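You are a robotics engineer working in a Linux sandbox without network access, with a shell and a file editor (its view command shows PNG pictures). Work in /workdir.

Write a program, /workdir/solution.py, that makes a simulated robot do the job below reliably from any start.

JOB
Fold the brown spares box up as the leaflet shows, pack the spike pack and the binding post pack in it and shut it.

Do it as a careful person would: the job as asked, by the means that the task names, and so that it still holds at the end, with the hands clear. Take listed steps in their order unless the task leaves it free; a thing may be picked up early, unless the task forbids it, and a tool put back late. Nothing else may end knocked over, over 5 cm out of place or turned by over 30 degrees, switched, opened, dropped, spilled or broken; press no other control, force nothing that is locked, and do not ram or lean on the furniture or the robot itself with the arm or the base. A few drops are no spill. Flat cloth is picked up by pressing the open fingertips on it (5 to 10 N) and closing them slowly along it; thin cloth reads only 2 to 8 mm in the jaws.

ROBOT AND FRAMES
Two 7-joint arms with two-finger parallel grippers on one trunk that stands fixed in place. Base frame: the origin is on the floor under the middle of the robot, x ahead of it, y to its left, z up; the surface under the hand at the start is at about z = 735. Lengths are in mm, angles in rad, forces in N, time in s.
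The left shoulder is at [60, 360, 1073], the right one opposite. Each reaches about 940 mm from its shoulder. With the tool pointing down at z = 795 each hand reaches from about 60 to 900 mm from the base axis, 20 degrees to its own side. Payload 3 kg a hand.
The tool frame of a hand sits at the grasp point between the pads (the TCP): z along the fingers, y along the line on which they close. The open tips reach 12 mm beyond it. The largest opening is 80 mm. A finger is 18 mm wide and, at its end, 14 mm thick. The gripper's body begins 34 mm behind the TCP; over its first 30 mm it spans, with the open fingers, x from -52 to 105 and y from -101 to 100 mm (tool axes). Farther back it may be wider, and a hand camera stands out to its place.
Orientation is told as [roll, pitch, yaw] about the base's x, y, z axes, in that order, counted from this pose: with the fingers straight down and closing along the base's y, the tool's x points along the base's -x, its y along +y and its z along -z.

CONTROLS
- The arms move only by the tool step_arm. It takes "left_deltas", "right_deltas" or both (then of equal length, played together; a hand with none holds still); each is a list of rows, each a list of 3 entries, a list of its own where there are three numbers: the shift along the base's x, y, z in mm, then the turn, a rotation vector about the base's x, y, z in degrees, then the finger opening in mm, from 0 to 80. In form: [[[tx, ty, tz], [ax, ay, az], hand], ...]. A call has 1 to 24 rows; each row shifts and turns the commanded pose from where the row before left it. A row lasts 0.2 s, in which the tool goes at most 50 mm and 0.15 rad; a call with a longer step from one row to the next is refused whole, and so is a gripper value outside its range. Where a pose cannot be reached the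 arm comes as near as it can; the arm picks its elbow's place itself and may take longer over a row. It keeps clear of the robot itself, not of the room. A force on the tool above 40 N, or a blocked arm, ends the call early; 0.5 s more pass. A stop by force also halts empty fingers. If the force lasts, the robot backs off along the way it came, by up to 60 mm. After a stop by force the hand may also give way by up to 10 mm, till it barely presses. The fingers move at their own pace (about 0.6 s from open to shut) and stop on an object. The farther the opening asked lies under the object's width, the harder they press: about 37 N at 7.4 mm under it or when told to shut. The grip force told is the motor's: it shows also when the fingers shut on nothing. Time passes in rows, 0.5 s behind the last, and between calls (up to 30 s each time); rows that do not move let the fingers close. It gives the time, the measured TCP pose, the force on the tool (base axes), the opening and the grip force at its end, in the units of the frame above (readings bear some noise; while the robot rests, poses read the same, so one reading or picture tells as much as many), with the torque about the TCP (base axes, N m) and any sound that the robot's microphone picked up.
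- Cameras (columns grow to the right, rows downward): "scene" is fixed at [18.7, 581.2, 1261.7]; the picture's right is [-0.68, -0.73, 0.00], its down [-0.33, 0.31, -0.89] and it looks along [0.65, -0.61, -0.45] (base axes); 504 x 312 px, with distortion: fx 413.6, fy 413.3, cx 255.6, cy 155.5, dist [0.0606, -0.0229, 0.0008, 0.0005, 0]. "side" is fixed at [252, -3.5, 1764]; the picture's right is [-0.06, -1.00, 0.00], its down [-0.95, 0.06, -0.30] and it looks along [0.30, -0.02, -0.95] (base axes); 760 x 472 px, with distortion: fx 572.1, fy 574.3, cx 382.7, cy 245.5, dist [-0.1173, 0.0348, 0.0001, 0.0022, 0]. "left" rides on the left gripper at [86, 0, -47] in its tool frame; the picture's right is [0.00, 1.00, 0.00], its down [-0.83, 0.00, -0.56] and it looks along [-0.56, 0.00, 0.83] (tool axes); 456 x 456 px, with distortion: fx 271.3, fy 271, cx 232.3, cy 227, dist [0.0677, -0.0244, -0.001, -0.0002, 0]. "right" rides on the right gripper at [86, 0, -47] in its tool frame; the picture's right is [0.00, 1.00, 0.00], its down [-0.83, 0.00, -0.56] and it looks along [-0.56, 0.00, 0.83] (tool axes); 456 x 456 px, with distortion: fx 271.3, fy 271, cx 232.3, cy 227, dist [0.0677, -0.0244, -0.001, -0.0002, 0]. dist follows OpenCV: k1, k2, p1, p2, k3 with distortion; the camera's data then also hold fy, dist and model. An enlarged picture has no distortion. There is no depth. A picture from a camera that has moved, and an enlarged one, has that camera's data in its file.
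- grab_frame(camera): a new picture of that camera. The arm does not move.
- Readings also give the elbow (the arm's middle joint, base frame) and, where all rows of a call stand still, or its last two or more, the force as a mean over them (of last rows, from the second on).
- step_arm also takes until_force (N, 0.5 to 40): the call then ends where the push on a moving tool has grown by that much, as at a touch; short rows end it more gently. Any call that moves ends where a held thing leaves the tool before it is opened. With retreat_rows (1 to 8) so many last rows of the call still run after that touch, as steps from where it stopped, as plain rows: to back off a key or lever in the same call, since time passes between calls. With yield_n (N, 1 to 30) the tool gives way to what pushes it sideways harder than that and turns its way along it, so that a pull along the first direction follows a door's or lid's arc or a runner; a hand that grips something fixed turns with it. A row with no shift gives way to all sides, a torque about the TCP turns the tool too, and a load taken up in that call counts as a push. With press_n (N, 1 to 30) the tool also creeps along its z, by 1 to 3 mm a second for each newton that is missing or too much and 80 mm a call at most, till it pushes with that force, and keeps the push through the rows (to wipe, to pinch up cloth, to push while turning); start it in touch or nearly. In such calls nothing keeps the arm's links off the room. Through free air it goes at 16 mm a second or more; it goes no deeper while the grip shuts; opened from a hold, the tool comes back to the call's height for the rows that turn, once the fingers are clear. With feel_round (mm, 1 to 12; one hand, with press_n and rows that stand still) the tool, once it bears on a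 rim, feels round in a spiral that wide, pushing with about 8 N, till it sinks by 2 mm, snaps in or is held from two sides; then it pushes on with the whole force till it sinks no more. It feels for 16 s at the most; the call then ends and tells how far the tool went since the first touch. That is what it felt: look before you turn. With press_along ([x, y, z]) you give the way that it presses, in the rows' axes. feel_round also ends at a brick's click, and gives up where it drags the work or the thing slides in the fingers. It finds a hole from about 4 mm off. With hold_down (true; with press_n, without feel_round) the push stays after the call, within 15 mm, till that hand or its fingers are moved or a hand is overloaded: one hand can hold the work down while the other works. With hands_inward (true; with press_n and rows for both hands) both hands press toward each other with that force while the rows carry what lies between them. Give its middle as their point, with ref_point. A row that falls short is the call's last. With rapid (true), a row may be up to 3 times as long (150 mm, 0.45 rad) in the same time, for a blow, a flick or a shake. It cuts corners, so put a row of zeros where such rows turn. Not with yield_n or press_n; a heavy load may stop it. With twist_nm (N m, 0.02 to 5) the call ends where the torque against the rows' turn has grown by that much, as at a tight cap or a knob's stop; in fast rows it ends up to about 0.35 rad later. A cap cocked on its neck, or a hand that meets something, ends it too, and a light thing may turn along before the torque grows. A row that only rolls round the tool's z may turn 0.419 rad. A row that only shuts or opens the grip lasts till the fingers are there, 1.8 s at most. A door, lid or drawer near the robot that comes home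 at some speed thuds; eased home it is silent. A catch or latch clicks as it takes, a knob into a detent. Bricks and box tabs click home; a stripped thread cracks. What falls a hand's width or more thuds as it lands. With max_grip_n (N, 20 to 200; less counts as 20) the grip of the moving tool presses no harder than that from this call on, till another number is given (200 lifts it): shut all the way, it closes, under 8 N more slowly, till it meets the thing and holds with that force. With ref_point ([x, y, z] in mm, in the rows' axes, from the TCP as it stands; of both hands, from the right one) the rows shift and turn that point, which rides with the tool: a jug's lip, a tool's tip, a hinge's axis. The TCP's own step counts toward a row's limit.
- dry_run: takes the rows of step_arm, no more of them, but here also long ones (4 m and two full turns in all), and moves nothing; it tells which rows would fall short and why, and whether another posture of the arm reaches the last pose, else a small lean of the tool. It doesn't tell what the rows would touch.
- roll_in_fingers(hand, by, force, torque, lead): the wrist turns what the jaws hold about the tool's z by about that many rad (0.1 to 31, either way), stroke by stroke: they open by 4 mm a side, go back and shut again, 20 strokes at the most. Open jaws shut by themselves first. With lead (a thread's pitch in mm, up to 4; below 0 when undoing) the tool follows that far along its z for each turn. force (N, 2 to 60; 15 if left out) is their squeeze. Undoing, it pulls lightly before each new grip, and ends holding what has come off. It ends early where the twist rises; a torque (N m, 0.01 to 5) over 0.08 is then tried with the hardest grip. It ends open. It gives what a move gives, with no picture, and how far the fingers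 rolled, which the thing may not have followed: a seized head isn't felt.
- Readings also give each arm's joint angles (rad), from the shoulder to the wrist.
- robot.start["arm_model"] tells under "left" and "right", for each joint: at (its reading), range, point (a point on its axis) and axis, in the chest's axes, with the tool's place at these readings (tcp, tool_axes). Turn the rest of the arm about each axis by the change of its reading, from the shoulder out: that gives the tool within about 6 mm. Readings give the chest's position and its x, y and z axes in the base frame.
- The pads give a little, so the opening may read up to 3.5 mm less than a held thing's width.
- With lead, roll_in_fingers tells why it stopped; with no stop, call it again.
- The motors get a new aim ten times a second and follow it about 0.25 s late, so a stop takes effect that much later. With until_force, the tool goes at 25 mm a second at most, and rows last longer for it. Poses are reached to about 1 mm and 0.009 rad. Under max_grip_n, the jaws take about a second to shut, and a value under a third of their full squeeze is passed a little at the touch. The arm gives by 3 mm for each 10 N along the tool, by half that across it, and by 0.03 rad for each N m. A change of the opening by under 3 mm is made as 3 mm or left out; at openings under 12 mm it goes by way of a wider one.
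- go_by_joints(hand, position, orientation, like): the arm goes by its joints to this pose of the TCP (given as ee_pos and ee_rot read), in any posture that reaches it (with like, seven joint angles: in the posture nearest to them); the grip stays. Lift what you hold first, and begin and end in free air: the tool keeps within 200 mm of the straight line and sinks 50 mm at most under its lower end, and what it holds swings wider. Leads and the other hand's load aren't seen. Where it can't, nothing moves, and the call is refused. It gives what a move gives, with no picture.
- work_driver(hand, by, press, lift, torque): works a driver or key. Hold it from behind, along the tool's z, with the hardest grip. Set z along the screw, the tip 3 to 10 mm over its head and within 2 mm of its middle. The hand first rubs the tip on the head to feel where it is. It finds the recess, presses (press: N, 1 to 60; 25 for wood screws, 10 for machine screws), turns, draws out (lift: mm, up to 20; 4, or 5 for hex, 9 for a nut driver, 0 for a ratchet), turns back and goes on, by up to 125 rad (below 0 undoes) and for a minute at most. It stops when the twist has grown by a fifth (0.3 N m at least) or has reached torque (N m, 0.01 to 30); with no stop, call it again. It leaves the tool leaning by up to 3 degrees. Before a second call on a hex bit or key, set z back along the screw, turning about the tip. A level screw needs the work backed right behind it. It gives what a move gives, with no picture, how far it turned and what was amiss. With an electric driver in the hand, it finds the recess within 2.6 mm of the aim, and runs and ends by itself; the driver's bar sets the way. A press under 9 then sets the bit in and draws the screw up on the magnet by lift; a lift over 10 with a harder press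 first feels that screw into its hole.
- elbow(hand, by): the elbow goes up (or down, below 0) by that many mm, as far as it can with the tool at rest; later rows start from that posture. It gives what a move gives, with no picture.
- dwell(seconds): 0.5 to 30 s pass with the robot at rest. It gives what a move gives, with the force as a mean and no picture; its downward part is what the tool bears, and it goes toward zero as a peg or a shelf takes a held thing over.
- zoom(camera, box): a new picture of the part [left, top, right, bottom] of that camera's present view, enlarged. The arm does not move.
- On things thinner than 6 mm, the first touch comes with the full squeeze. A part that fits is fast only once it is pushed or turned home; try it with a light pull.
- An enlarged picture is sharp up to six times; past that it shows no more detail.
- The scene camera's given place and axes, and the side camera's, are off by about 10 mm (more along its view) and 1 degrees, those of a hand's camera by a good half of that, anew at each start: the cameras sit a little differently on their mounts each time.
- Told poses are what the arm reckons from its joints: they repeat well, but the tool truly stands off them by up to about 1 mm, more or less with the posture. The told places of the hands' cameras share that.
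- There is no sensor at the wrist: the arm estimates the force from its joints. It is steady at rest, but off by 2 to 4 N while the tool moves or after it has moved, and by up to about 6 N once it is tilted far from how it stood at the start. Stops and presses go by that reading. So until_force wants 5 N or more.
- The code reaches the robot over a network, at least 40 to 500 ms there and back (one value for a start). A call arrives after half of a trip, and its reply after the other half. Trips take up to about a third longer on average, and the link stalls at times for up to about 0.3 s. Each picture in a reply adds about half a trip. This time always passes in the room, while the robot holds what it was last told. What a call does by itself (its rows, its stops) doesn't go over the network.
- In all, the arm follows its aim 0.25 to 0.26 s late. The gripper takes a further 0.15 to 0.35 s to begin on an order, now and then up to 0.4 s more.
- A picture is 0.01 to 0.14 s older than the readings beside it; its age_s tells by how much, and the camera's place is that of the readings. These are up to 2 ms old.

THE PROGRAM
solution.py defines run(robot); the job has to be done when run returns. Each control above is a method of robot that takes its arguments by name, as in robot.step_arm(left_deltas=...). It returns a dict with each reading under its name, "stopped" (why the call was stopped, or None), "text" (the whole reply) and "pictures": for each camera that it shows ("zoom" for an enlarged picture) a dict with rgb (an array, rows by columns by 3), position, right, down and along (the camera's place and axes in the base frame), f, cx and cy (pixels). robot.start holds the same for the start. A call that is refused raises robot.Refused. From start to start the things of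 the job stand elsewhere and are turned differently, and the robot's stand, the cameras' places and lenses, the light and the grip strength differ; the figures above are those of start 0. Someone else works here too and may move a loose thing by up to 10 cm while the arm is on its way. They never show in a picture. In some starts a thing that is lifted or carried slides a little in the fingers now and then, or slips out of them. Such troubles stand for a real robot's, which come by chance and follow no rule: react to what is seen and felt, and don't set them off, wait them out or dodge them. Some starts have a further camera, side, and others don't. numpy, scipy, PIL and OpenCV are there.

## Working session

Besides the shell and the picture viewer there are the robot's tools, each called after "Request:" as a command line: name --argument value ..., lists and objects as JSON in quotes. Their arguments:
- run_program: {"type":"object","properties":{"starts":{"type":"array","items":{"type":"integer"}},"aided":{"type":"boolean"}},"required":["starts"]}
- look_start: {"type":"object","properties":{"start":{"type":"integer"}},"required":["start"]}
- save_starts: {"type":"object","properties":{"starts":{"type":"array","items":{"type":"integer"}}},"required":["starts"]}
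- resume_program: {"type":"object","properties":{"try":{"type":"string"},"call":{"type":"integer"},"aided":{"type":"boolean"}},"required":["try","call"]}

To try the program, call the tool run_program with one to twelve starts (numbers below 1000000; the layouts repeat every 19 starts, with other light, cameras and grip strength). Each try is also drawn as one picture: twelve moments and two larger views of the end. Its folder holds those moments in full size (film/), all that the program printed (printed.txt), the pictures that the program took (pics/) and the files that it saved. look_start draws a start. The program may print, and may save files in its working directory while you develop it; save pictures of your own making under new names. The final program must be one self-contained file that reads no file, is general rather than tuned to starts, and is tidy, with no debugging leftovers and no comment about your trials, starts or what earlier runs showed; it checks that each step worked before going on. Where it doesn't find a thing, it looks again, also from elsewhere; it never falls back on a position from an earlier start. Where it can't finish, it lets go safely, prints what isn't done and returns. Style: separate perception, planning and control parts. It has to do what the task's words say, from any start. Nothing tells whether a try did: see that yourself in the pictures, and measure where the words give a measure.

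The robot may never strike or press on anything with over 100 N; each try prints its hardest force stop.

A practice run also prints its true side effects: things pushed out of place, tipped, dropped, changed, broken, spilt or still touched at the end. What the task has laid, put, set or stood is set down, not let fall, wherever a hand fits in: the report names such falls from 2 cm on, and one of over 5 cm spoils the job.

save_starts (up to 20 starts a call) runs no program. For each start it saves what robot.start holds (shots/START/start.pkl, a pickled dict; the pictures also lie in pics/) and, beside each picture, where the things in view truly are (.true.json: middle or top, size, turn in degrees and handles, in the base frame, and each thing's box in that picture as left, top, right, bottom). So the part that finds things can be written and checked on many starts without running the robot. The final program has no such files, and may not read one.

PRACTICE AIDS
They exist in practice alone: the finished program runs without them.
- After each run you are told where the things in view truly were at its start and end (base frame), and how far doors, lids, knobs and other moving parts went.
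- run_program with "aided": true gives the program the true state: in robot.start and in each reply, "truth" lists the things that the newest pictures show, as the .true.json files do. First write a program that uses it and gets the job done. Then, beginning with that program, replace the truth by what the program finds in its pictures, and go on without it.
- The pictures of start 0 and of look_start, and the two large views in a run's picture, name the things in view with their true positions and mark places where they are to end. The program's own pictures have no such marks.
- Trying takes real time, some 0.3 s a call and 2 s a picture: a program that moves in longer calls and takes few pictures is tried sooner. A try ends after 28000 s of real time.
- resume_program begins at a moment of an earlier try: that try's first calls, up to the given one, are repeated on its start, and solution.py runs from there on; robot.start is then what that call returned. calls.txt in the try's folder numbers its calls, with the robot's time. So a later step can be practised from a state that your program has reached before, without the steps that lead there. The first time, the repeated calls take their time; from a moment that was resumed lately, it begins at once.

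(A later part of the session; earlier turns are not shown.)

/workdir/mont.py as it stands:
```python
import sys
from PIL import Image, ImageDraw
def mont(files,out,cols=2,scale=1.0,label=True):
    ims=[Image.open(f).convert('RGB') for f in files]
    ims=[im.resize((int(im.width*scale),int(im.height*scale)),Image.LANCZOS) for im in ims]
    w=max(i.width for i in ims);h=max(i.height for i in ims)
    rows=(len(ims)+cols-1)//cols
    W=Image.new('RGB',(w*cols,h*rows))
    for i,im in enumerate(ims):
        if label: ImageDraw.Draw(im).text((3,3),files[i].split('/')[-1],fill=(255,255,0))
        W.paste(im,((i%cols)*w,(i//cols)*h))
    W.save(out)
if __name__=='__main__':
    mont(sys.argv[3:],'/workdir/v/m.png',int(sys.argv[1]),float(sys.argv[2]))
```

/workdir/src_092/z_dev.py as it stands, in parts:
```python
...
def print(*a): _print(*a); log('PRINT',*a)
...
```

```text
truly, at the start (base frame, mm): brown spares box middle [514.0, -275.0, 736.0], turned 151.0 degrees; spike pack middle [533.0, 135.0, 746.0], turned -153.0 degrees; brown spares box inside top [513.0, -277.0, 738.0], turned 151.0 degrees; binding post pack middle [560.0, 38.0, 746.0], turned 142.0 degrees; brown spares box left back ear middle [562.0, -430.0, 736.0], turned to 0.0 degrees (shut 90.0, open 0.0); brown spares box back wall middle [459.0, -374.0, 736.0], turned to -0.0 degrees (shut 90.0, open 0.0); brown spares box left lid wing middle [500.0, -522.0, 736.0], turned to 0.0 degrees (shut 90.0, open 0.0); brown spares box lid middle [408.0, -467.0, 736.0], turned to 0.0 degrees (shut 90.0, open 0.0); brown spares box left side middle [616.0, -332.0, 736.0], turned to 0.0 degrees (shut 90.0, open 0.0); brown spares box right back ear middle [357.0, -317.0, 736.0], turned to 0.0 degrees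 (shut 90.0, open 0.0); brown spares box right lid wing middle [313.0, -419.0, 736.0], turned to 0.0 degrees (shut 90.0, open 0.0); brown spares box lid flap middle [358.0, -557.0, 736.0], turned to 0.0 degrees (shut 90.0, open 0.0); brown spares box right side middle [411.0, -219.0, 736.0], turned to 0.0 degrees (shut 90.0, open 0.0); brown spares box right front ear middle [466.0, -120.0, 736.0], turned to -0.0 degrees (shut 90.0, open 0.0); leaflet middle [820.0, -511.0, 868.0], turned -89.0 degrees; brown spares box left front ear middle [670.0, -234.0, 736.0], turned to -0.0 degrees (shut 90.0, open 0.0)
truly, at the end (base frame, mm): brown spares box middle [508.0, -116.0, 736.0], turned 178.0 degrees; spike pack middle [542.0, -97.0, 749.0], turned 88.0 degrees; brown spares box inside top [508.0, -117.0, 738.0], turned 178.0 degrees; binding post pack middle [477.0, -148.0, 749.0], turned 89.0 degrees; brown spares box right front ear middle [449.0, -30.0, 762.0], turned to 89.6 degrees (shut 90.0, open 0.0); brown spares box wall top middle [511.0, -32.0, 788.0], turned to 87.8 degrees (shut 90.0, open 0.0); brown spares box right side middle [417.0, -112.0, 762.0], turned to 90.1 degrees (shut 90.0, open 0.0); brown spares box right lid wing middle [421.0, -117.0, 765.0], turned to 88.1 degrees (shut 90.0, open 0.0); brown spares box front wall middle [512.0, -29.0, 762.0], turned to 89.5 degrees (shut 90.0, open 0.0); brown spares box inner wall middle [511.0, -36.0, 763.0], turned to 91.5 degrees (shut 90.0, open 0.0); brown spares box lid flap middle [511.0, -41.0, 761.0], turned to 85.1 degrees (shut 90.0, open 0.0); brown spares box lid middle [508.0, -123.0, 785.0], turned to 94.4 degrees (shut 90.0, open 0.0); brown spares box left front ear middle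 [574.0, -35.0, 762.0], turned to 89.6 degrees (shut 90.0, open 0.0); brown spares box right back ear middle [442.0, -197.0, 762.0], turned to 89.5 degrees (shut 90.0, open 0.0); brown spares box back wall middle [505.0, -203.0, 762.0], turned to 87.6 degrees (shut 90.0, open 0.0); brown spares box left lid wing middle [596.0, -123.0, 765.0], turned to 88.0 degrees (shut 90.0, open 0.0)
truly, parts that move: brown spares box left back ear turns from 90 (shut) to 0 (open) degrees: 0 at the start, -60.5 to 149.9 on the way, 89.5 at the end; brown spares box back wall turns from 90 (shut) to 0 (open) degrees: -0 at the start, -0.8 to 91.3 on the way, 87.6 at the end; brown spares box left lid wing turns from 90 (shut) to 0 (open) degrees: 0 at the start, 0 to 159.6 on the way, 88 at the end; brown spares box lid turns from 90 (shut) to 0 (open) degrees: 0 at the start, -1.2 to 94.4 on the way, 94.4 at the end; brown spares box left side turns from 90 (shut) to 0 (open) degrees: 0 at the start, 0 to 157.3 on the way, 89.9 at the end; brown spares box right back ear turns from 90 (shut) to 0 (open) degrees: 0 at the start, -73.9 to 148.5 on the way, 89.5 at the end; brown spares box right lid wing turns from 90 (shut) to 0 (open) degrees: 0 at the start, 0 to 163.2 on the way, 88.1 at the end; brown spares box lid flap turns from 90 (shut) to 0 (open) degrees: 0 at the start, 0 to 107 on the way, 85.1 at the end
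shutting the lid: stopped in row 12 (left hand): the force on the tool passed its limit at 40 N (the readings are from after the stop); the commanded pose is now the measured one
The box is folded up, packed and shut.

start 518: the program ran to its end; ended at 1003 s after 416 calls; force stops 0; side effects: none; picture: runs/093_start518/film.png
truly, at the start (base frame, mm): brown spares box middle [476.0, -203.0, 736.0], turned -170.0 degrees; spike pack middle [511.0, 77.0, 746.0], turned 121.0 degrees; brown spares box inside top [476.0, -205.0, 738.0], turned -170.0 degrees; binding post pack middle [389.0, 77.0, 746.0], turned 69.0 degrees; brown spares box back wall middle [496.0, -314.0, 736.0], turned to -0.0 degrees (shut 90.0, open 0.0); brown spares box right back ear middle [381.0, -334.0, 736.0], turned to 0.0 degrees (shut 90.0, open 0.0); brown spares box right side middle [361.0, -225.0, 736.0], turned to 0.0 degrees (shut 90.0, open 0.0); brown spares box left back ear middle [611.0, -292.0, 736.0], turned to 0.0 degrees (shut 90.0, open 0.0); brown spares box lid middle [515.0, -419.0, 736.0], turned to 0.0 degrees (shut 90.0, open 0.0); brown spares box left side middle [591.0, -182.0, 736.0], turned to 0.0 degrees (shut 90.0, open 0.0); oak diffuser block middle [480.0, 395.0, 760.0], turned -85.0 degrees; cherry diffuser block middle [605.0, 395.0, 775.0], turned -86.0 degrees; brown spares box right lid wing middle [411.0, -442.0, 736.0], turned to 0.0 degrees (shut 90.0, open 0.0); brown spares box front wall middle [456.0, -93.0, 736.0], turned to -0.0 degrees (shut 90.0, open 0.0); brown spares box left lid wing middle [621.0, -403.0, 736.0], turned to 0.0 degrees (shut 90.0, open 0.0); brown spares box right front ear middle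 [341.0, -114.0, 736.0], turned to -0.0 degrees (shut 90.0, open 0.0)
truly, at the end (base frame, mm): brown spares box middle [507.0, -124.0, 736.0], turned 179.0 degrees; spike pack middle [540.0, -104.0, 749.0], turned 89.0 degrees; brown spares box inside top [507.0, -126.0, 738.0], turned 179.0 degrees; binding post pack middle [476.0, -153.0, 749.0], turned 89.0 degrees; brown spares box right front ear middle [446.0, -40.0, 762.0], turned to 89.6 degrees (shut 90.0, open 0.0); brown spares box wall top middle [509.0, -41.0, 788.0], turned to 85.3 degrees (shut 90.0, open 0.0); brown spares box right side middle [416.0, -122.0, 762.0], turned to 89.7 degrees (shut 90.0, open 0.0); brown spares box right lid wing middle [419.0, -127.0, 765.0], turned to 88.0 degrees (shut 90.0, open 0.0); brown spares box front wall middle [509.0, -37.0, 762.0], turned to 89.5 degrees (shut 90.0, open 0.0); brown spares box inner wall middle [509.0, -44.0, 763.0], turned to 93.8 degrees (shut 90.0, open 0.0); brown spares box lid flap middle [509.0, -49.0, 761.0], turned to 85.5 degrees (shut 90.0, open 0.0); brown spares box lid middle [507.0, -131.0, 785.0], turned to 94.3 degrees (shut 90.0, open 0.0); brown spares box left front ear middle [571.0, -42.0, 762.0], turned to 89.6 degrees (shut 90.0, open 0.0); brown spares box right back ear middle [443.0, -206.0, 762.0], turned to 89.5 degrees (shut 90.0, open 0.0); brown spares box back wall middle [506.0, -212.0, 762.0], turned to 87.6 degrees (shut 90.0, open 0.0); brown spares box left lid wing middle [592.0, -130.0, 765.0], turned to 94.6 degrees (shut 90.0, open 0.0)
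truly, parts that move: brown spares box back wall turns from 90 (shut) to 0 (open) degrees: -0 at the start, -0.6 to 91.3 on the way, 87.6 at the end; brown spares box right back ear turns from 90 (shut) to 0 (open) degrees: 0 at the start, -71.4 to 148.1 on the way, 89.5 at the end; brown spares box right side turns from 90 (shut) to 0 (open) degrees: 0 at the start, 0 to 160.2 on the way, 89.7 at the end; brown spares box left back ear turns from 90 (shut) to 0 (open) degrees: 0 at the start, -56.5 to 148.8 on the way, 89.5 at the end; brown spares box lid turns from 90 (shut) to 0 (open) degrees: 0 at the start, -1.2 to 94.3 on the way, 94.3 at the end; brown spares box left side turns from 90 (shut) to 0 (open) degrees: 0 at the start, 0 to 156 on the way, 90.1 at the end; brown spares box right lid wing turns from 90 (shut) to 0 (open) degrees: 0 at the start, 0 to 160.3 on the way, 88 at the end; brown spares box front wall turns from 90 (shut) to 0 (open) degrees: -0 at the start, -0.1 to 90.7 on the way, 89.5 at the end
The box is folded up, packed and shut.

start 522: the program ran to its end; ended at 861 s after 394 calls; force stops 0; side effects: none; picture: runs/093_start522/film.png
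truly, at the start (base frame, mm): brown spares box middle [495.0, -193.0, 736.0], turned -169.0 degrees; spike pack middle [636.0, 62.0, 746.0], turned -97.0 degrees; brown spares box inside top [496.0, -195.0, 738.0], turned -169.0 degrees; binding post pack middle [552.0, 175.0, 746.0], turned 32.0 degrees; brown spares box inner wall middle [464.0, -27.0, 736.0], turned to -0.0 degrees (shut 90.0, open 0.0); brown spares box wall top middle [470.0, -55.0, 736.0], turned to -0.0 degrees (shut 90.0, open 0.0); brown spares box left front ear middle [590.0, -61.0, 736.0], turned to -0.0 degrees (shut 90.0, open 0.0); brown spares box front wall middle [475.0, -83.0, 736.0], turned to -0.0 degrees (shut 90.0, open 0.0); brown spares box back wall middle [516.0, -304.0, 736.0], turned to -0.0 degrees (shut 90.0, open 0.0); brown spares box left back ear middle [631.0, -282.0, 736.0], turned to 0.0 degrees (shut 90.0, open 0.0); brown spares box left side middle [611.0, -172.0, 736.0], turned to 0.0 degrees (shut 90.0, open 0.0); brown spares box right back ear middle [401.0, -325.0, 736.0], turned to 0.0 degrees (shut 90.0, open 0.0); brown spares box right side middle [380.0, -215.0, 736.0], turned to 0.0 degrees (shut 90.0, open 0.0); brown spares box right front ear middle [360.0, -104.0, 736.0], turned to -0.0 degrees (shut 90.0, open 0.0); oak diffuser block middle [530.0, 395.0, 760.0], turned -85.0 degrees; brown spares box lid middle [536.0, -409.0, 736.0], turned to 0.0 degrees (shut 90.0, open 0.0)
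truly, at the end (base frame, mm): brown spares box middle [542.0, -91.0, 736.0], turned 179.0 degrees; spike pack middle [575.0, -73.0, 749.0], turned -91.0 degrees; brown spares box inside top [542.0, -93.0, 738.0], turned 179.0 degrees; binding post pack middle [511.0, -122.0, 749.0], turned -91.0 degrees; brown spares box right front ear middle [482.0, -6.0, 762.0], turned to 89.6 degrees (shut 90.0, open 0.0); brown spares box wall top middle [544.0, -7.0, 788.0], turned to 86.2 degrees (shut 90.0, open 0.0); brown spares box right side middle [451.0, -89.0, 762.0], turned to 89.8 degrees (shut 90.0, open 0.0); brown spares box right lid wing middle [459.0, -93.0, 765.0], turned to 99.5 degrees (shut 90.0, open 0.0); brown spares box front wall middle [545.0, -4.0, 762.0], turned to 89.4 degrees (shut 90.0, open 0.0); brown spares box inner wall middle [544.0, -11.0, 763.0], turned to 93.0 degrees (shut 90.0, open 0.0); brown spares box lid flap middle [544.0, -16.0, 760.0], turned to 85.2 degrees (shut 90.0, open 0.0); brown spares box lid middle [542.0, -98.0, 784.0], turned to 94.6 degrees (shut 90.0, open 0.0); brown spares box left front ear middle [607.0, -9.0, 762.0], turned to 89.6 degrees (shut 90.0, open 0.0); brown spares box right back ear middle [477.0, -173.0, 762.0], turned to 89.5 degrees (shut 90.0, open 0.0); brown spares box back wall middle [540.0, -179.0, 762.0], turned to 87.7 degrees (shut 90.0, open 0.0); brown spares box left lid wing middle [630.0, -98.0, 764.0], turned to 88.0 degrees (shut 90.0, open 0.0)
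truly, parts that move: brown spares box inner wall turns from 90 (shut) to 0 (open) degrees: -0 at the start, -1 to 109.6 on the way, 93 at the end; brown spares box wall top turns from 90 (shut) to 0 (open) degrees: -0 at the start, -0.4 to 98 on the way, 86.2 at the end; brown spares box left front ear turns from 90 (shut) to 0 (open) degrees: -0 at the start, -48.8 to 145.6 on the way, 89.6 at the end; brown spares box front wall turns from 90 (shut) to 0 (open) degrees: -0 at the start, -0.1 to 90.6 on the way, 89.4 at the end; brown spares box back wall turns from 90 (shut) to 0 (open) degrees: -0 at the start, -0.6 to 91.2 on the way, 87.7 at the end; brown spares box left back ear turns from 90 (shut) to 0 (open) degrees: 0 at the start, -49.1 to 150.1 on the way, 89.5 at the end; brown spares box left side turns from 90 (shut) to 0 (open) degrees: 0 at the start, 0 to 153.9 on the way, 89.7 at the end; brown spares box right back ear turns from 90 (shut) to 0 (open) degrees: 0 at the start, -71.6 to 147.4 on the way, 89.5 at the end
The box is folded up, packed and shut.

start 526: the program ran to its end; ended at 888 s after 434 calls; force stops 0; side effects: none; picture: runs/093_start526/film.png
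truly, at the start (base frame, mm): brown spares box middle [591.0, -16.0, 736.0], turned -176.0 degrees; spike pack middle [731.0, 188.0, 746.0], turned 151.0 degrees; brown spares box inside top [591.0, -17.0, 738.0], turned -176.0 degrees; binding post pack middle [606.0, 299.0, 746.0], turned 28.0 degrees; brown spares box right side middle [474.0, -23.0, 736.0], turned to -0.0 degrees (shut 90.0, open 0.0); brown spares box right back ear middle [481.0, -135.0, 736.0], turned to 0.0 degrees (shut 90.0, open 0.0); oak diffuser block middle [630.0, 495.0, 760.0], turned -85.0 degrees; brown spares box back wall middle [598.0, -128.0, 736.0], turned to -0.0 degrees (shut 90.0, open 0.0); brown spares box inner wall middle [580.0, 153.0, 736.0], turned to -0.0 degrees (shut 90.0, open 0.0); brown spares box right front ear middle [467.0, 89.0, 736.0], turned to -0.0 degrees (shut 90.0, open 0.0); brown spares box right lid wing middle [498.0, -245.0, 736.0], turned to 0.0 degrees (shut 90.0, open 0.0); oak diffuser block middle [630.0, 575.0, 780.0], turned -90.0 degrees; brown spares box wall top middle [582.0, 125.0, 736.0], turned to -0.0 degrees (shut 90.0, open 0.0); brown spares box front wall middle [584.0, 96.0, 736.0], turned to -0.0 degrees (shut 90.0, open 0.0); brown spares box lid middle [605.0, -235.0, 736.0], turned to 0.0 degrees (shut 90.0, open 0.0); brown spares box left side middle [708.0, -8.0, 736.0], turned to 0.0 degrees (shut 90.0, open 0.0)
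truly, at the end (base frame, mm): brown spares box middle [584.0, -4.0, 736.0], turned 179.0 degrees; spike pack middle [616.0, 14.0, 749.0], turned 88.0 degrees; brown spares box inside top [584.0, -5.0, 738.0], turned 179.0 degrees; binding post pack middle [553.0, -36.0, 749.0], turned -91.0 degrees; brown spares box right front ear middle [524.0, 81.0, 762.0], turned to 89.6 degrees (shut 90.0, open 0.0); brown spares box wall top middle [586.0, 80.0, 788.0], turned to 85.9 degrees (shut 90.0, open 0.0); brown spares box right side middle [492.0, -1.0, 762.0], turned to 89.8 degrees (shut 90.0, open 0.0); brown spares box right lid wing middle [497.0, -6.0, 764.0], turned to 90.6 degrees (shut 90.0, open 0.0); brown spares box front wall middle [586.0, 83.0, 762.0], turned to 89.5 degrees (shut 90.0, open 0.0); brown spares box inner wall middle [586.0, 76.0, 763.0], turned to 93.3 degrees (shut 90.0, open 0.0); brown spares box lid flap middle [586.0, 71.0, 760.0], turned to 85.1 degrees (shut 90.0, open 0.0); brown spares box lid middle [584.0, -11.0, 784.0], turned to 94.6 degrees (shut 90.0, open 0.0); brown spares box left front ear middle [648.0, 78.0, 762.0], turned to 89.6 degrees (shut 90.0, open 0.0); brown spares box right back ear middle [519.0, -86.0, 762.0], turned to 89.5 degrees (shut 90.0, open 0.0); brown spares box back wall middle [582.0, -91.0, 762.0], turned to 87.7 degrees (shut 90.0, open 0.0); brown spares box left lid wing middle [670.0, -10.0, 764.0], turned to 91.2 degrees (shut 90.0, open 0.0)
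truly, parts that move: brown spares box right side turns from 90 (shut) to 0 (open) degrees: -0 at the start, -0.1 to 159.6 on the way, 89.8 at the end; brown spares box right back ear turns from 90 (shut) to 0 (open) degrees: 0 at the start, -69.4 to 149.2 on the way, 89.5 at the end; brown spares box back wall turns from 90 (shut) to 0 (open) degrees: -0 at the start, -0.6 to 91.3 on the way, 87.7 at the end; brown spares box inner wall turns from 90 (shut) to 0 (open) degrees: -0 at the start, -1.6 to 110.6 on the way, 93.3 at the end; brown spares box right front ear turns from 90 (shut) to 0 (open) degrees: -0 at the start, -69.1 to 145.2 on the way, 89.6 at the end; brown spares box right lid wing turns from 90 (shut) to 0 (open) degrees: 0 at the start, 0 to 162.3 on the way, 90.6 at the end; brown spares box wall top turns from 90 (shut) to 0 (open) degrees: -0 at the start, -0.4 to 98.4 on the way, 85.9 at the end; brown spares box front wall turns from 90 (shut) to 0 (open) degrees: -0 at the start, -0.1 to 90.6 on the way, 89.5 at the end
The box is folded up, packed and shut.

start 532: the program ran to its end; ended at 892 s after 387 calls; force stops 0; side effects: none; picture: runs/093_start532/film.png
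truly, at the start (base frame, mm): brown spares box middle [650.0, -81.0, 736.0], turned 177.0 degrees; spike pack middle [758.0, 241.0, 746.0], turned 121.0 degrees; brown spares box inside top [650.0, -83.0, 738.0], turned 177.0 degrees; binding post pack middle [526.0, 225.0, 746.0], turned 146.0 degrees; brown spares box back wall middle [643.0, -193.0, 736.0], turned to -0.0 degrees (shut 90.0, open 0.0); brown spares box right back ear middle [526.0, -186.0, 736.0], turned to 0.0 degrees (shut 90.0, open 0.0); brown spares box lid middle [637.0, -300.0, 736.0], turned to 0.0 degrees (shut 90.0, open 0.0); brown spares box right lid wing middle [530.0, -297.0, 736.0], turned to 0.0 degrees (shut 90.0, open 0.0); brown spares box right side middle [533.0, -74.0, 736.0], turned to 0.0 degrees (shut 90.0, open 0.0); brown spares box inner wall middle [660.0, 88.0, 736.0], turned to -0.0 degrees (shut 90.0, open 0.0); brown spares box left back ear middle [760.0, -199.0, 736.0], turned to 0.0 degrees (shut 90.0, open 0.0); brown spares box left lid wing middle [743.0, -309.0, 736.0], turned to 0.0 degrees (shut 90.0, open 0.0); brown spares box wall top middle [658.0, 60.0, 736.0], turned to -0.0 degrees (shut 90.0, open 0.0); brown spares box left side middle [767.0, -88.0, 736.0], turned to 0.0 degrees (shut 90.0, open 0.0); brown spares box lid flap middle [630.0, -402.0, 736.0], turned to 0.0 degrees (shut 90.0, open 0.0); brown spares box front wall middle [656.0, 31.0, 736.0], turned to -0.0 degrees (shut 90.0, open 0.0)
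truly, at the end (base frame, mm): brown spares box middle [595.0, -56.0, 736.0], turned 179.0 degrees; spike pack middle [627.0, -36.0, 749.0], turned 89.0 degrees; brown spares box inside top [595.0, -58.0, 738.0], turned 179.0 degrees; binding post pack middle [564.0, -88.0, 749.0], turned 89.0 degrees; brown spares box right front ear middle [534.0, 28.0, 762.0], turned to 89.6 degrees (shut 90.0, open 0.0); brown spares box wall top middle [596.0, 28.0, 788.0], turned to 85.0 degrees (shut 90.0, open 0.0); brown spares box right side middle [504.0, -55.0, 762.0], turned to 90.2 degrees (shut 90.0, open 0.0); brown spares box right lid wing middle [510.0, -59.0, 765.0], turned to 95.9 degrees (shut 90.0, open 0.0); brown spares box front wall middle [596.0, 31.0, 762.0], turned to 89.5 degrees (shut 90.0, open 0.0); brown spares box inner wall middle [596.0, 24.0, 763.0], turned to 94.2 degrees (shut 90.0, open 0.0); brown spares box lid flap middle [596.0, 19.0, 760.0], turned to 85.3 degrees (shut 90.0, open 0.0); brown spares box lid middle [595.0, -63.0, 784.0], turned to 94.5 degrees (shut 90.0, open 0.0); brown spares box left front ear middle [659.0, 27.0, 762.0], turned to 89.6 degrees (shut 90.0, open 0.0); brown spares box back wall middle [594.0, -144.0, 762.0], turned to 87.7 degrees (shut 90.0, open 0.0); brown spares box left lid wing middle [680.0, -61.0, 765.0], turned to 96.6 degrees (shut 90.0, open 0.0); brown spares box left side middle [687.0, -57.0, 762.0], turned to 90.1 degrees (shut 90.0, open 0.0)
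truly, parts that move: brown spares box back wall turns from 90 (shut) to 0 (open) degrees: -0 at the start, -1.6 to 91.2 on the way, 87.7 at the end; brown spares box right back ear turns from 90 (shut) to 0 (open) degrees: 0 at the start, -68.5 to 147.4 on the way, 89.5 at the end; brown spares box lid turns from 90 (shut) to 0 (open) degrees: 0 at the start, -1.2 to 94.5 on the way, 94.5 at the end; brown spares box right lid wing turns from 90 (shut) to 0 (open) degrees: 0 at the start, 0 to 165.2 on the way, 95.9 at the end; brown spares box right side turns from 90 (shut) to 0 (open) degrees: 0 at the start, 0 to 159.3 on the way, 90.2 at the end; brown spares box inner wall turns from 90 (shut) to 0 (open) degrees: -0 at the start, -0.8 to 111.5 on the way, 94.2 at the end; brown spares box left back ear turns from 90 (shut) to 0 (open) degrees: 0 at the start, -56.1 to 150.2 on the way, 89.5 at the end; brown spares box left lid wing turns from 90 (shut) to 0 (open) degrees: 0 at the start, 0 to 164.1 on the way, 96.6 at the end
The box is folded up, packed and shut.

start 535: the program ran to its end; ended at 875 s after 376 calls; force stops 0; side effects: none; picture: runs/093_start535/film.png
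truly, at the start (base frame, mm): brown spares box middle [588.0, -169.0, 736.0], turned -178.0 degrees; spike pack middle [704.0, 99.0, 746.0], turned -17.0 degrees; brown spares box inside top [588.0, -170.0, 738.0], turned -178.0 degrees; binding post pack middle [493.0, 144.0, 746.0], turned 16.0 degrees; brown spares box back wall middle [593.0, -281.0, 736.0], turned to -0.0 degrees (shut 90.0, open 0.0); brown spares box left back ear middle [710.0, -276.0, 736.0], turned to 0.0 degrees (shut 90.0, open 0.0); brown spares box lid middle [597.0, -388.0, 736.0], turned to 0.0 degrees (shut 90.0, open 0.0); brown spares box right back ear middle [476.0, -285.0, 736.0], turned to 0.0 degrees (shut 90.0, open 0.0); brown spares box left side middle [705.0, -164.0, 736.0], turned to 0.0 degrees (shut 90.0, open 0.0); brown spares box left lid wing middle [704.0, -387.0, 736.0], turned to 0.0 degrees (shut 90.0, open 0.0); brown spares box right side middle [471.0, -173.0, 736.0], turned to 0.0 degrees (shut 90.0, open 0.0); brown spares box right lid wing middle [490.0, -395.0, 736.0], turned to 0.0 degrees (shut 90.0, open 0.0); leaflet middle [827.0, -409.0, 868.0], turned -95.0 degrees; brown spares box inner wall middle [582.0, 1.0, 736.0], turned to -0.0 degrees (shut 90.0, open 0.0); brown spares box front wall middle [584.0, -56.0, 736.0], turned to -0.0 degrees (shut 90.0, open 0.0); brown spares box wall top middle [583.0, -28.0, 736.0], turned to -0.0 degrees (shut 90.0, open 0.0)
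truly, at the end (base frame, mm): brown spares box middle [539.0, -100.0, 736.0], turned 179.0 degrees; spike pack middle [570.0, -82.0, 749.0], turned -92.0 degrees; brown spares box inside top [539.0, -101.0, 738.0], turned 179.0 degrees; binding post pack middle [507.0, -131.0, 749.0], turned -91.0 degrees; brown spares box right front ear middle [479.0, -15.0, 762.0], turned to 89.6 degrees (shut 90.0, open 0.0); brown spares box wall top middle [541.0, -16.0, 788.0], turned to 87.5 degrees (shut 90.0, open 0.0); brown spares box right side middle [448.0, -97.0, 762.0], turned to 89.8 degrees (shut 90.0, open 0.0); brown spares box right lid wing middle [453.0, -102.0, 764.0], turned to 92.9 degrees (shut 90.0, open 0.0); brown spares box front wall middle [541.0, -13.0, 762.0], turned to 89.4 degrees (shut 90.0, open 0.0); brown spares box inner wall middle [541.0, -20.0, 763.0], turned to 91.7 degrees (shut 90.0, open 0.0); brown spares box lid flap middle [541.0, -24.0, 760.0], turned to 85.1 degrees (shut 90.0, open 0.0); brown spares box lid middle [539.0, -107.0, 784.0], turned to 94.6 degrees (shut 90.0, open 0.0); brown spares box left front ear middle [603.0, -18.0, 762.0], turned to 89.6 degrees (shut 90.0, open 0.0); brown spares box right back ear middle [474.0, -182.0, 762.0], turned to 89.5 degrees (shut 90.0, open 0.0); brown spares box back wall middle [537.0, -187.0, 762.0], turned to 87.7 degrees (shut 90.0, open 0.0); brown spares box left lid wing middle [624.0, -106.0, 764.0], turned to 95.9 degrees (shut 90.0, open 0.0)
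truly, parts that move: brown spares box back wall turns from 90 (shut) to 0 (open) degrees: -0 at the start, -0.9 to 91.1 on the way, 87.7 at the end; brown spares box left back ear turns from 90 (shut) to 0 (open) degrees: 0 at the start, -67.9 to 151.6 on the way, 89.5 at the end; brown spares box lid turns from 90 (shut) to 0 (open) degrees: 0 at the start, -1.1 to 94.6 on the way, 94.6 at the end; brown spares box right back ear turns from 90 (shut) to 0 (open) degrees: 0 at the start, -71 to 150 on the way, 89.5 at the end; brown spares box left side turns from 90 (shut) to 0 (open) degrees: 0 at the start, 0 to 159.4 on the way, 89.9 at the end; brown spares box left lid wing turns from 90 (shut) to 0 (open) degrees: 0 at the start, 0 to 165.2 on the way, 95.9 at the end; brown spares box right side turns from 90 (shut) to 0 (open) degrees: 0 at the start, 0 to 160.1 on the way, 89.8 at the end; brown spares box right lid wing turns from 90 (shut) to 0 (open) degrees: 0 at the start, 0 to 164.1 on the way, 92.9 at the end
The box is folded up, packed and shut.

start 537: the program ran to its end; ended at 876 s after 442 calls; force stops 1, the hardest at 40 N; side effects: none; picture: runs/093_start537/film.png
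truly, at the start (base frame, mm): brown spares box middle [476.0, -204.0, 736.0], turned -170.0 degrees; spike pack middle [511.0, 76.0, 746.0], turned 121.0 degrees; brown spares box inside top [476.0, -205.0, 738.0], turned -170.0 degrees; binding post pack middle [389.0, 77.0, 746.0], turned 69.0 degrees; brown spares box back wall middle [496.0, -314.0, 736.0], turned to -0.0 degrees (shut 90.0, open 0.0); brown spares box left back ear middle [611.0, -293.0, 736.0], turned to 0.0 degrees (shut 90.0, open 0.0); brown spares box left side middle [591.0, -183.0, 736.0], turned to 0.0 degrees (shut 90.0, open 0.0); brown spares box right back ear middle [381.0, -335.0, 736.0], turned to 0.0 degrees (shut 90.0, open 0.0); brown spares box lid middle [515.0, -419.0, 736.0], turned to 0.0 degrees (shut 90.0, open 0.0); brown spares box right side middle [361.0, -225.0, 736.0], turned to 0.0 degrees (shut 90.0, open 0.0); brown spares box left lid wing middle [621.0, -403.0, 736.0], turned to 0.0 degrees (shut 90.0, open 0.0); brown spares box front wall middle [456.0, -93.0, 736.0], turned to -0.0 degrees (shut 90.0, open 0.0); brown spares box inner wall middle [445.0, -37.0, 736.0], turned to -0.0 degrees (shut 90.0, open 0.0); brown spares box left front ear middle [571.0, -72.0, 736.0], turned to -0.0 degrees (shut 90.0, open 0.0); brown spares box right lid wing middle [411.0, -442.0, 736.0], turned to 0.0 degrees (shut 90.0, open 0.0); cherry diffuser block middle [605.0, 395.0, 775.0], turned -86.0 degrees
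truly, at the end (base frame, mm): brown spares box middle [510.0, -124.0, 736.0], turned 179.0 degrees; spike pack middle [540.0, -107.0, 749.0], turned 89.0 degrees; brown spares box inside top [510.0, -125.0, 738.0], turned 179.0 degrees; binding post pack middle [479.0, -155.0, 749.0], turned 90.0 degrees; brown spares box right front ear middle [448.0, -40.0, 762.0], turned to 89.6 degrees (shut 90.0, open 0.0); brown spares box wall top middle [511.0, -40.0, 788.0], turned to 86.5 degrees (shut 90.0, open 0.0); brown spares box right side middle [418.0, -123.0, 762.0], turned to 90.1 degrees (shut 90.0, open 0.0); brown spares box right lid wing middle [423.0, -127.0, 765.0], turned to 90.1 degrees (shut 90.0, open 0.0); brown spares box front wall middle [511.0, -37.0, 762.0], turned to 89.5 degrees (shut 90.0, open 0.0); brown spares box inner wall middle [511.0, -44.0, 763.0], turned to 92.7 degrees (shut 90.0, open 0.0); brown spares box lid flap middle [511.0, -49.0, 761.0], turned to 85.4 degrees (shut 90.0, open 0.0); brown spares box lid middle [509.0, -131.0, 785.0], turned to 94.3 degrees (shut 90.0, open 0.0); brown spares box left front ear middle [573.0, -41.0, 762.0], turned to 89.6 degrees (shut 90.0, open 0.0); brown spares box back wall middle [508.0, -211.0, 762.0], turned to 87.7 degrees (shut 90.0, open 0.0); brown spares box left lid wing middle [595.0, -129.0, 765.0], turned to 94.5 degrees (shut 90.0, open 0.0); brown spares box left side middle [601.0, -125.0, 762.0], turned to 89.9 degrees (shut 90.0, open 0.0)
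truly, parts that move: brown spares box back wall turns from 90 (shut) to 0 (open) degrees: -0 at the start, -0.8 to 91.3 on the way, 87.7 at the end; brown spares box left back ear turns from 90 (shut) to 0 (open) degrees: 0 at the start, -65.7 to 148.5 on the way, 89.5 at the end; brown spares box left side turns from 90 (shut) to 0 (open) degrees: 0 at the start, 0 to 158.8 on the way, 89.9 at the end; brown spares box right back ear turns from 90 (shut) to 0 (open) degrees: 0 at the start, -71.2 to 147.7 on the way, 89.5 at the end; brown spares box lid turns from 90 (shut) to 0 (open) degrees: 0 at the start, -2.1 to 94.3 on the way, 94.3 at the end; brown spares box right side turns from 90 (shut) to 0 (open) degrees: 0 at the start, 0 to 160.2 on the way, 90.1 at the end; brown spares box left lid wing turns from 90 (shut) to 0 (open) degrees: 0 at the start, 0 to 164.5 on the way, 94.5 at the end; brown spares box front wall turns from 90 (shut) to 0 (open) degrees: -0 at the start, -0.2 to 90.6 on the way, 89.5 at the end
folding the flap: stopped in row 2 (left hand): the force on the tool passed its limit at 40 N (the readings are from after the stop); the commanded pose is now the measured one
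The box is folded up, packed and shut.
```

```bash
cd /workdir; for d in runs/092_* runs/093_*; do cmp -s solution.py $d/solution.py || echo DIFF $d; done; cat runs/09[23]_*/printed.txt | cut -c1-75 | sed 's/row [0-9]*/row N/' | sort | uniq -c
grep -n -i -E 'open\(|pickle|truth|debug|trial|runs/|todo|start [0-9]' solution.py; grep -n '#' solution.py; wc -l solution.py
python3 - <<'E'
import ast,re
s=open('/workdir/solution.py').read(); t=ast.parse(s)
names=[n.name for n in ast.walk(t) if isinstance(n,(ast.FunctionDef,ast.ClassDef))]+[x.id for n in t.body if isinstance(n,ast.Assign) for g in n.targets for x in ast.walk(g) if isinstance(x,ast.Name)]
print('unused:',[n for n in set(names) if len(re.findall(r'\b'+n+r'\b',s))<2])
E
P=runs/093_start515/pics; F=$(ls $P/*_left.png | tail -18 | head -12); python3 mont.py 4 0.7 $F
```

```text
     24 The box is folded up, packed and shut.
      1 folding the far side: stopped in row N (left hand): the force on the tool p
      3 folding the flap: stopped in row N (left hand): the force on the tool passe
      1 folding the near wing: stopped in row N (right hand): the force on the too
      1 laying out: stopped in row N (right hand): the force on the tool passed its
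      1 packing the binding post pack: the binding post pack is not in the fingers
      1 packing the spike pack: the spike pack is not in the fingers
      1 shutting the lid: stopped in row N (left hand): the force on the tool pass
21:# ======================================================================== geometry
93:# ======================================================================== the box and the packs
207:# ======================================================================== perception
523:# ======================================================================== planning
1007:# ======================================================================== control
1211:# ======================================================================== the job
1273:    # ---------------------------------------------------------------- looking
1333:    # ---------------------------------------------------------------- holding
1431:    # ---------------------------------------------------------------- finding and laying out
1537:    # ---------------------------------------------------------------- the packs
1647:    # ---------------------------------------------------------------- the tray
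1757:    # ---------------------------------------------------------------- the lid
1882 solution.py
unused: []
```

View /workdir/v/m.png

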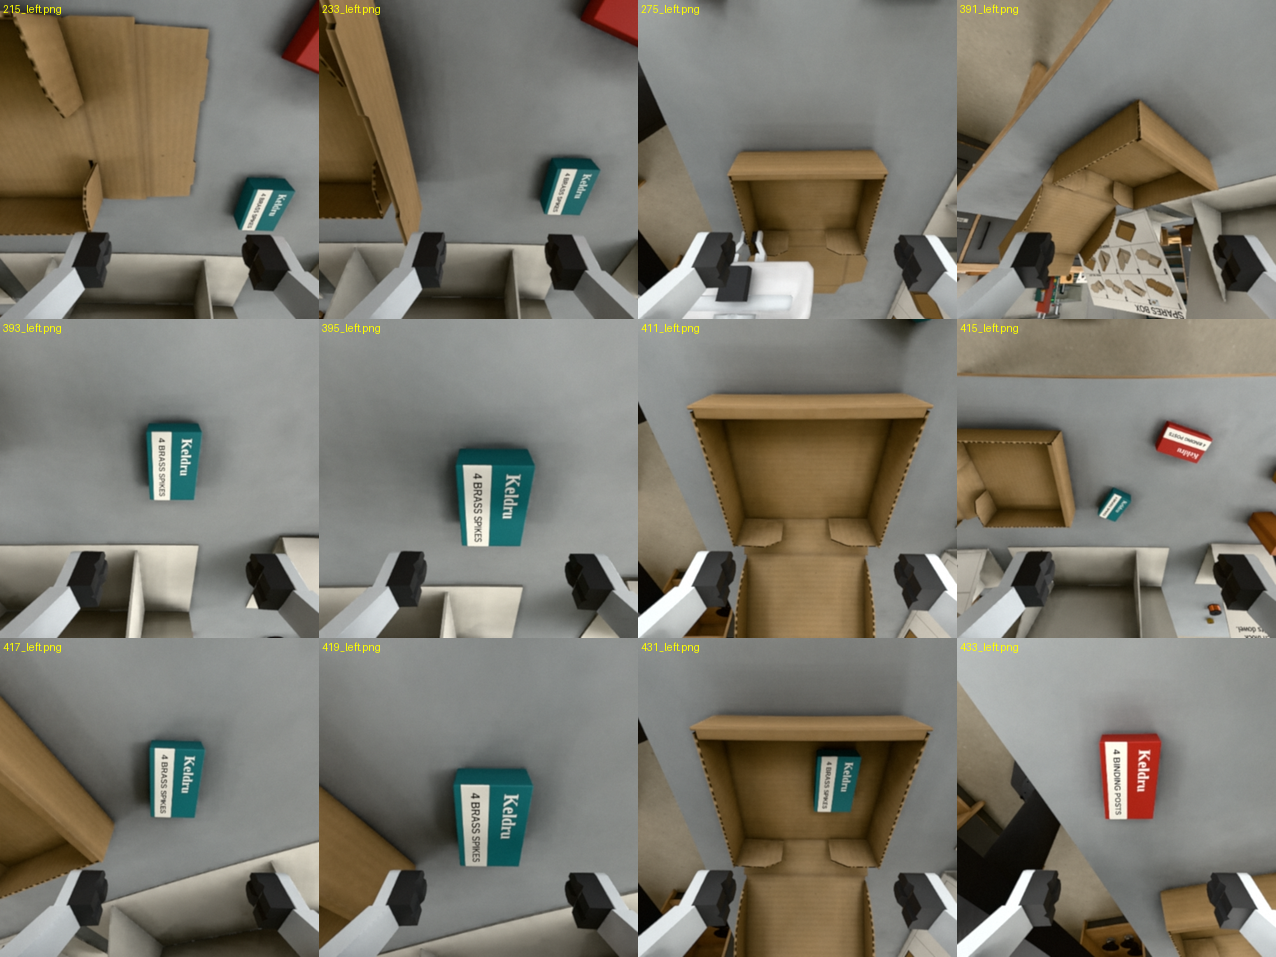

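View /workdir/runs/093_start517/film.png

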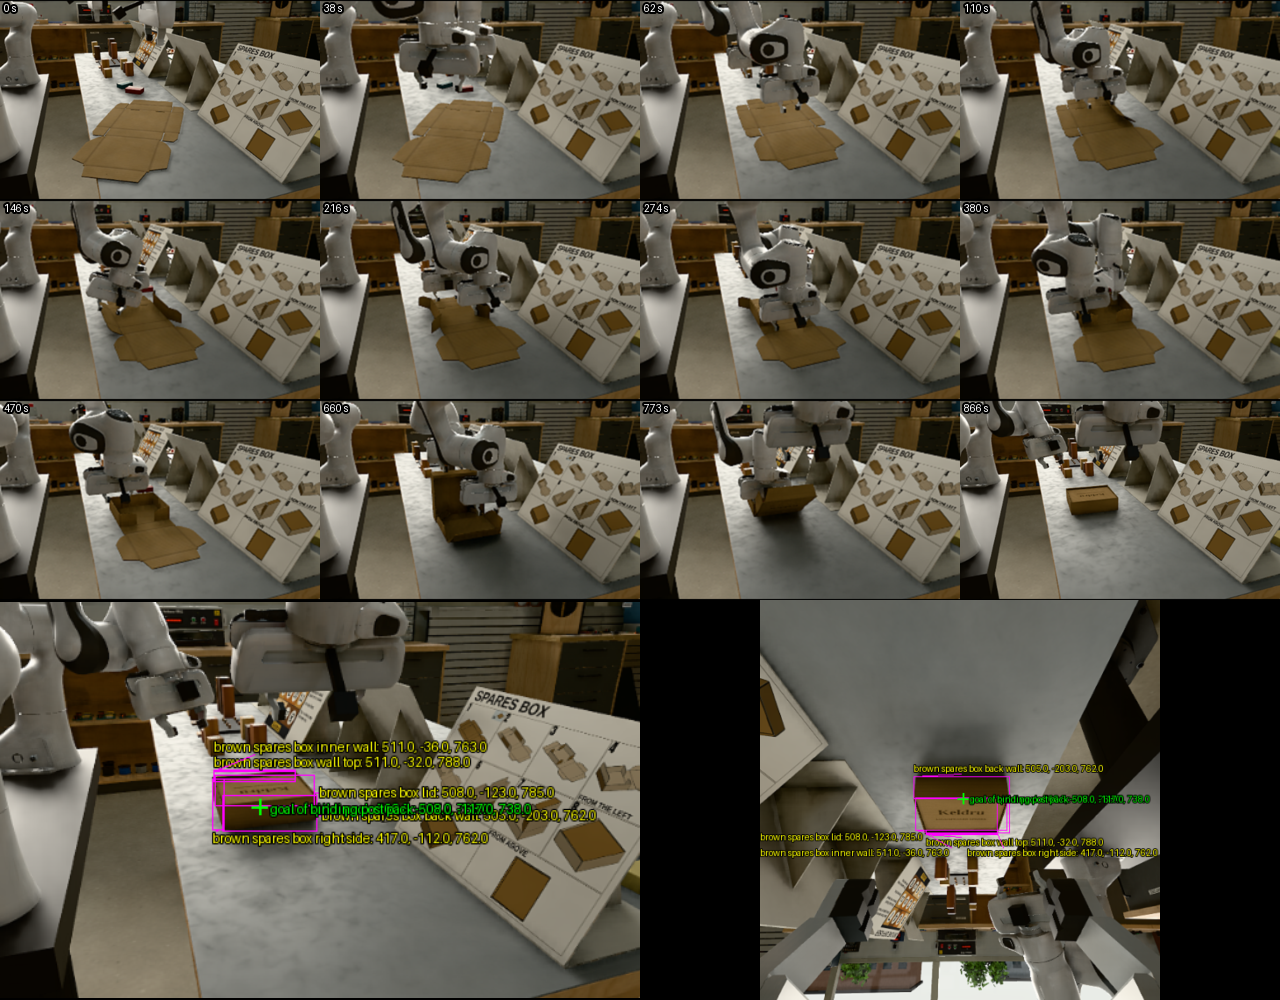

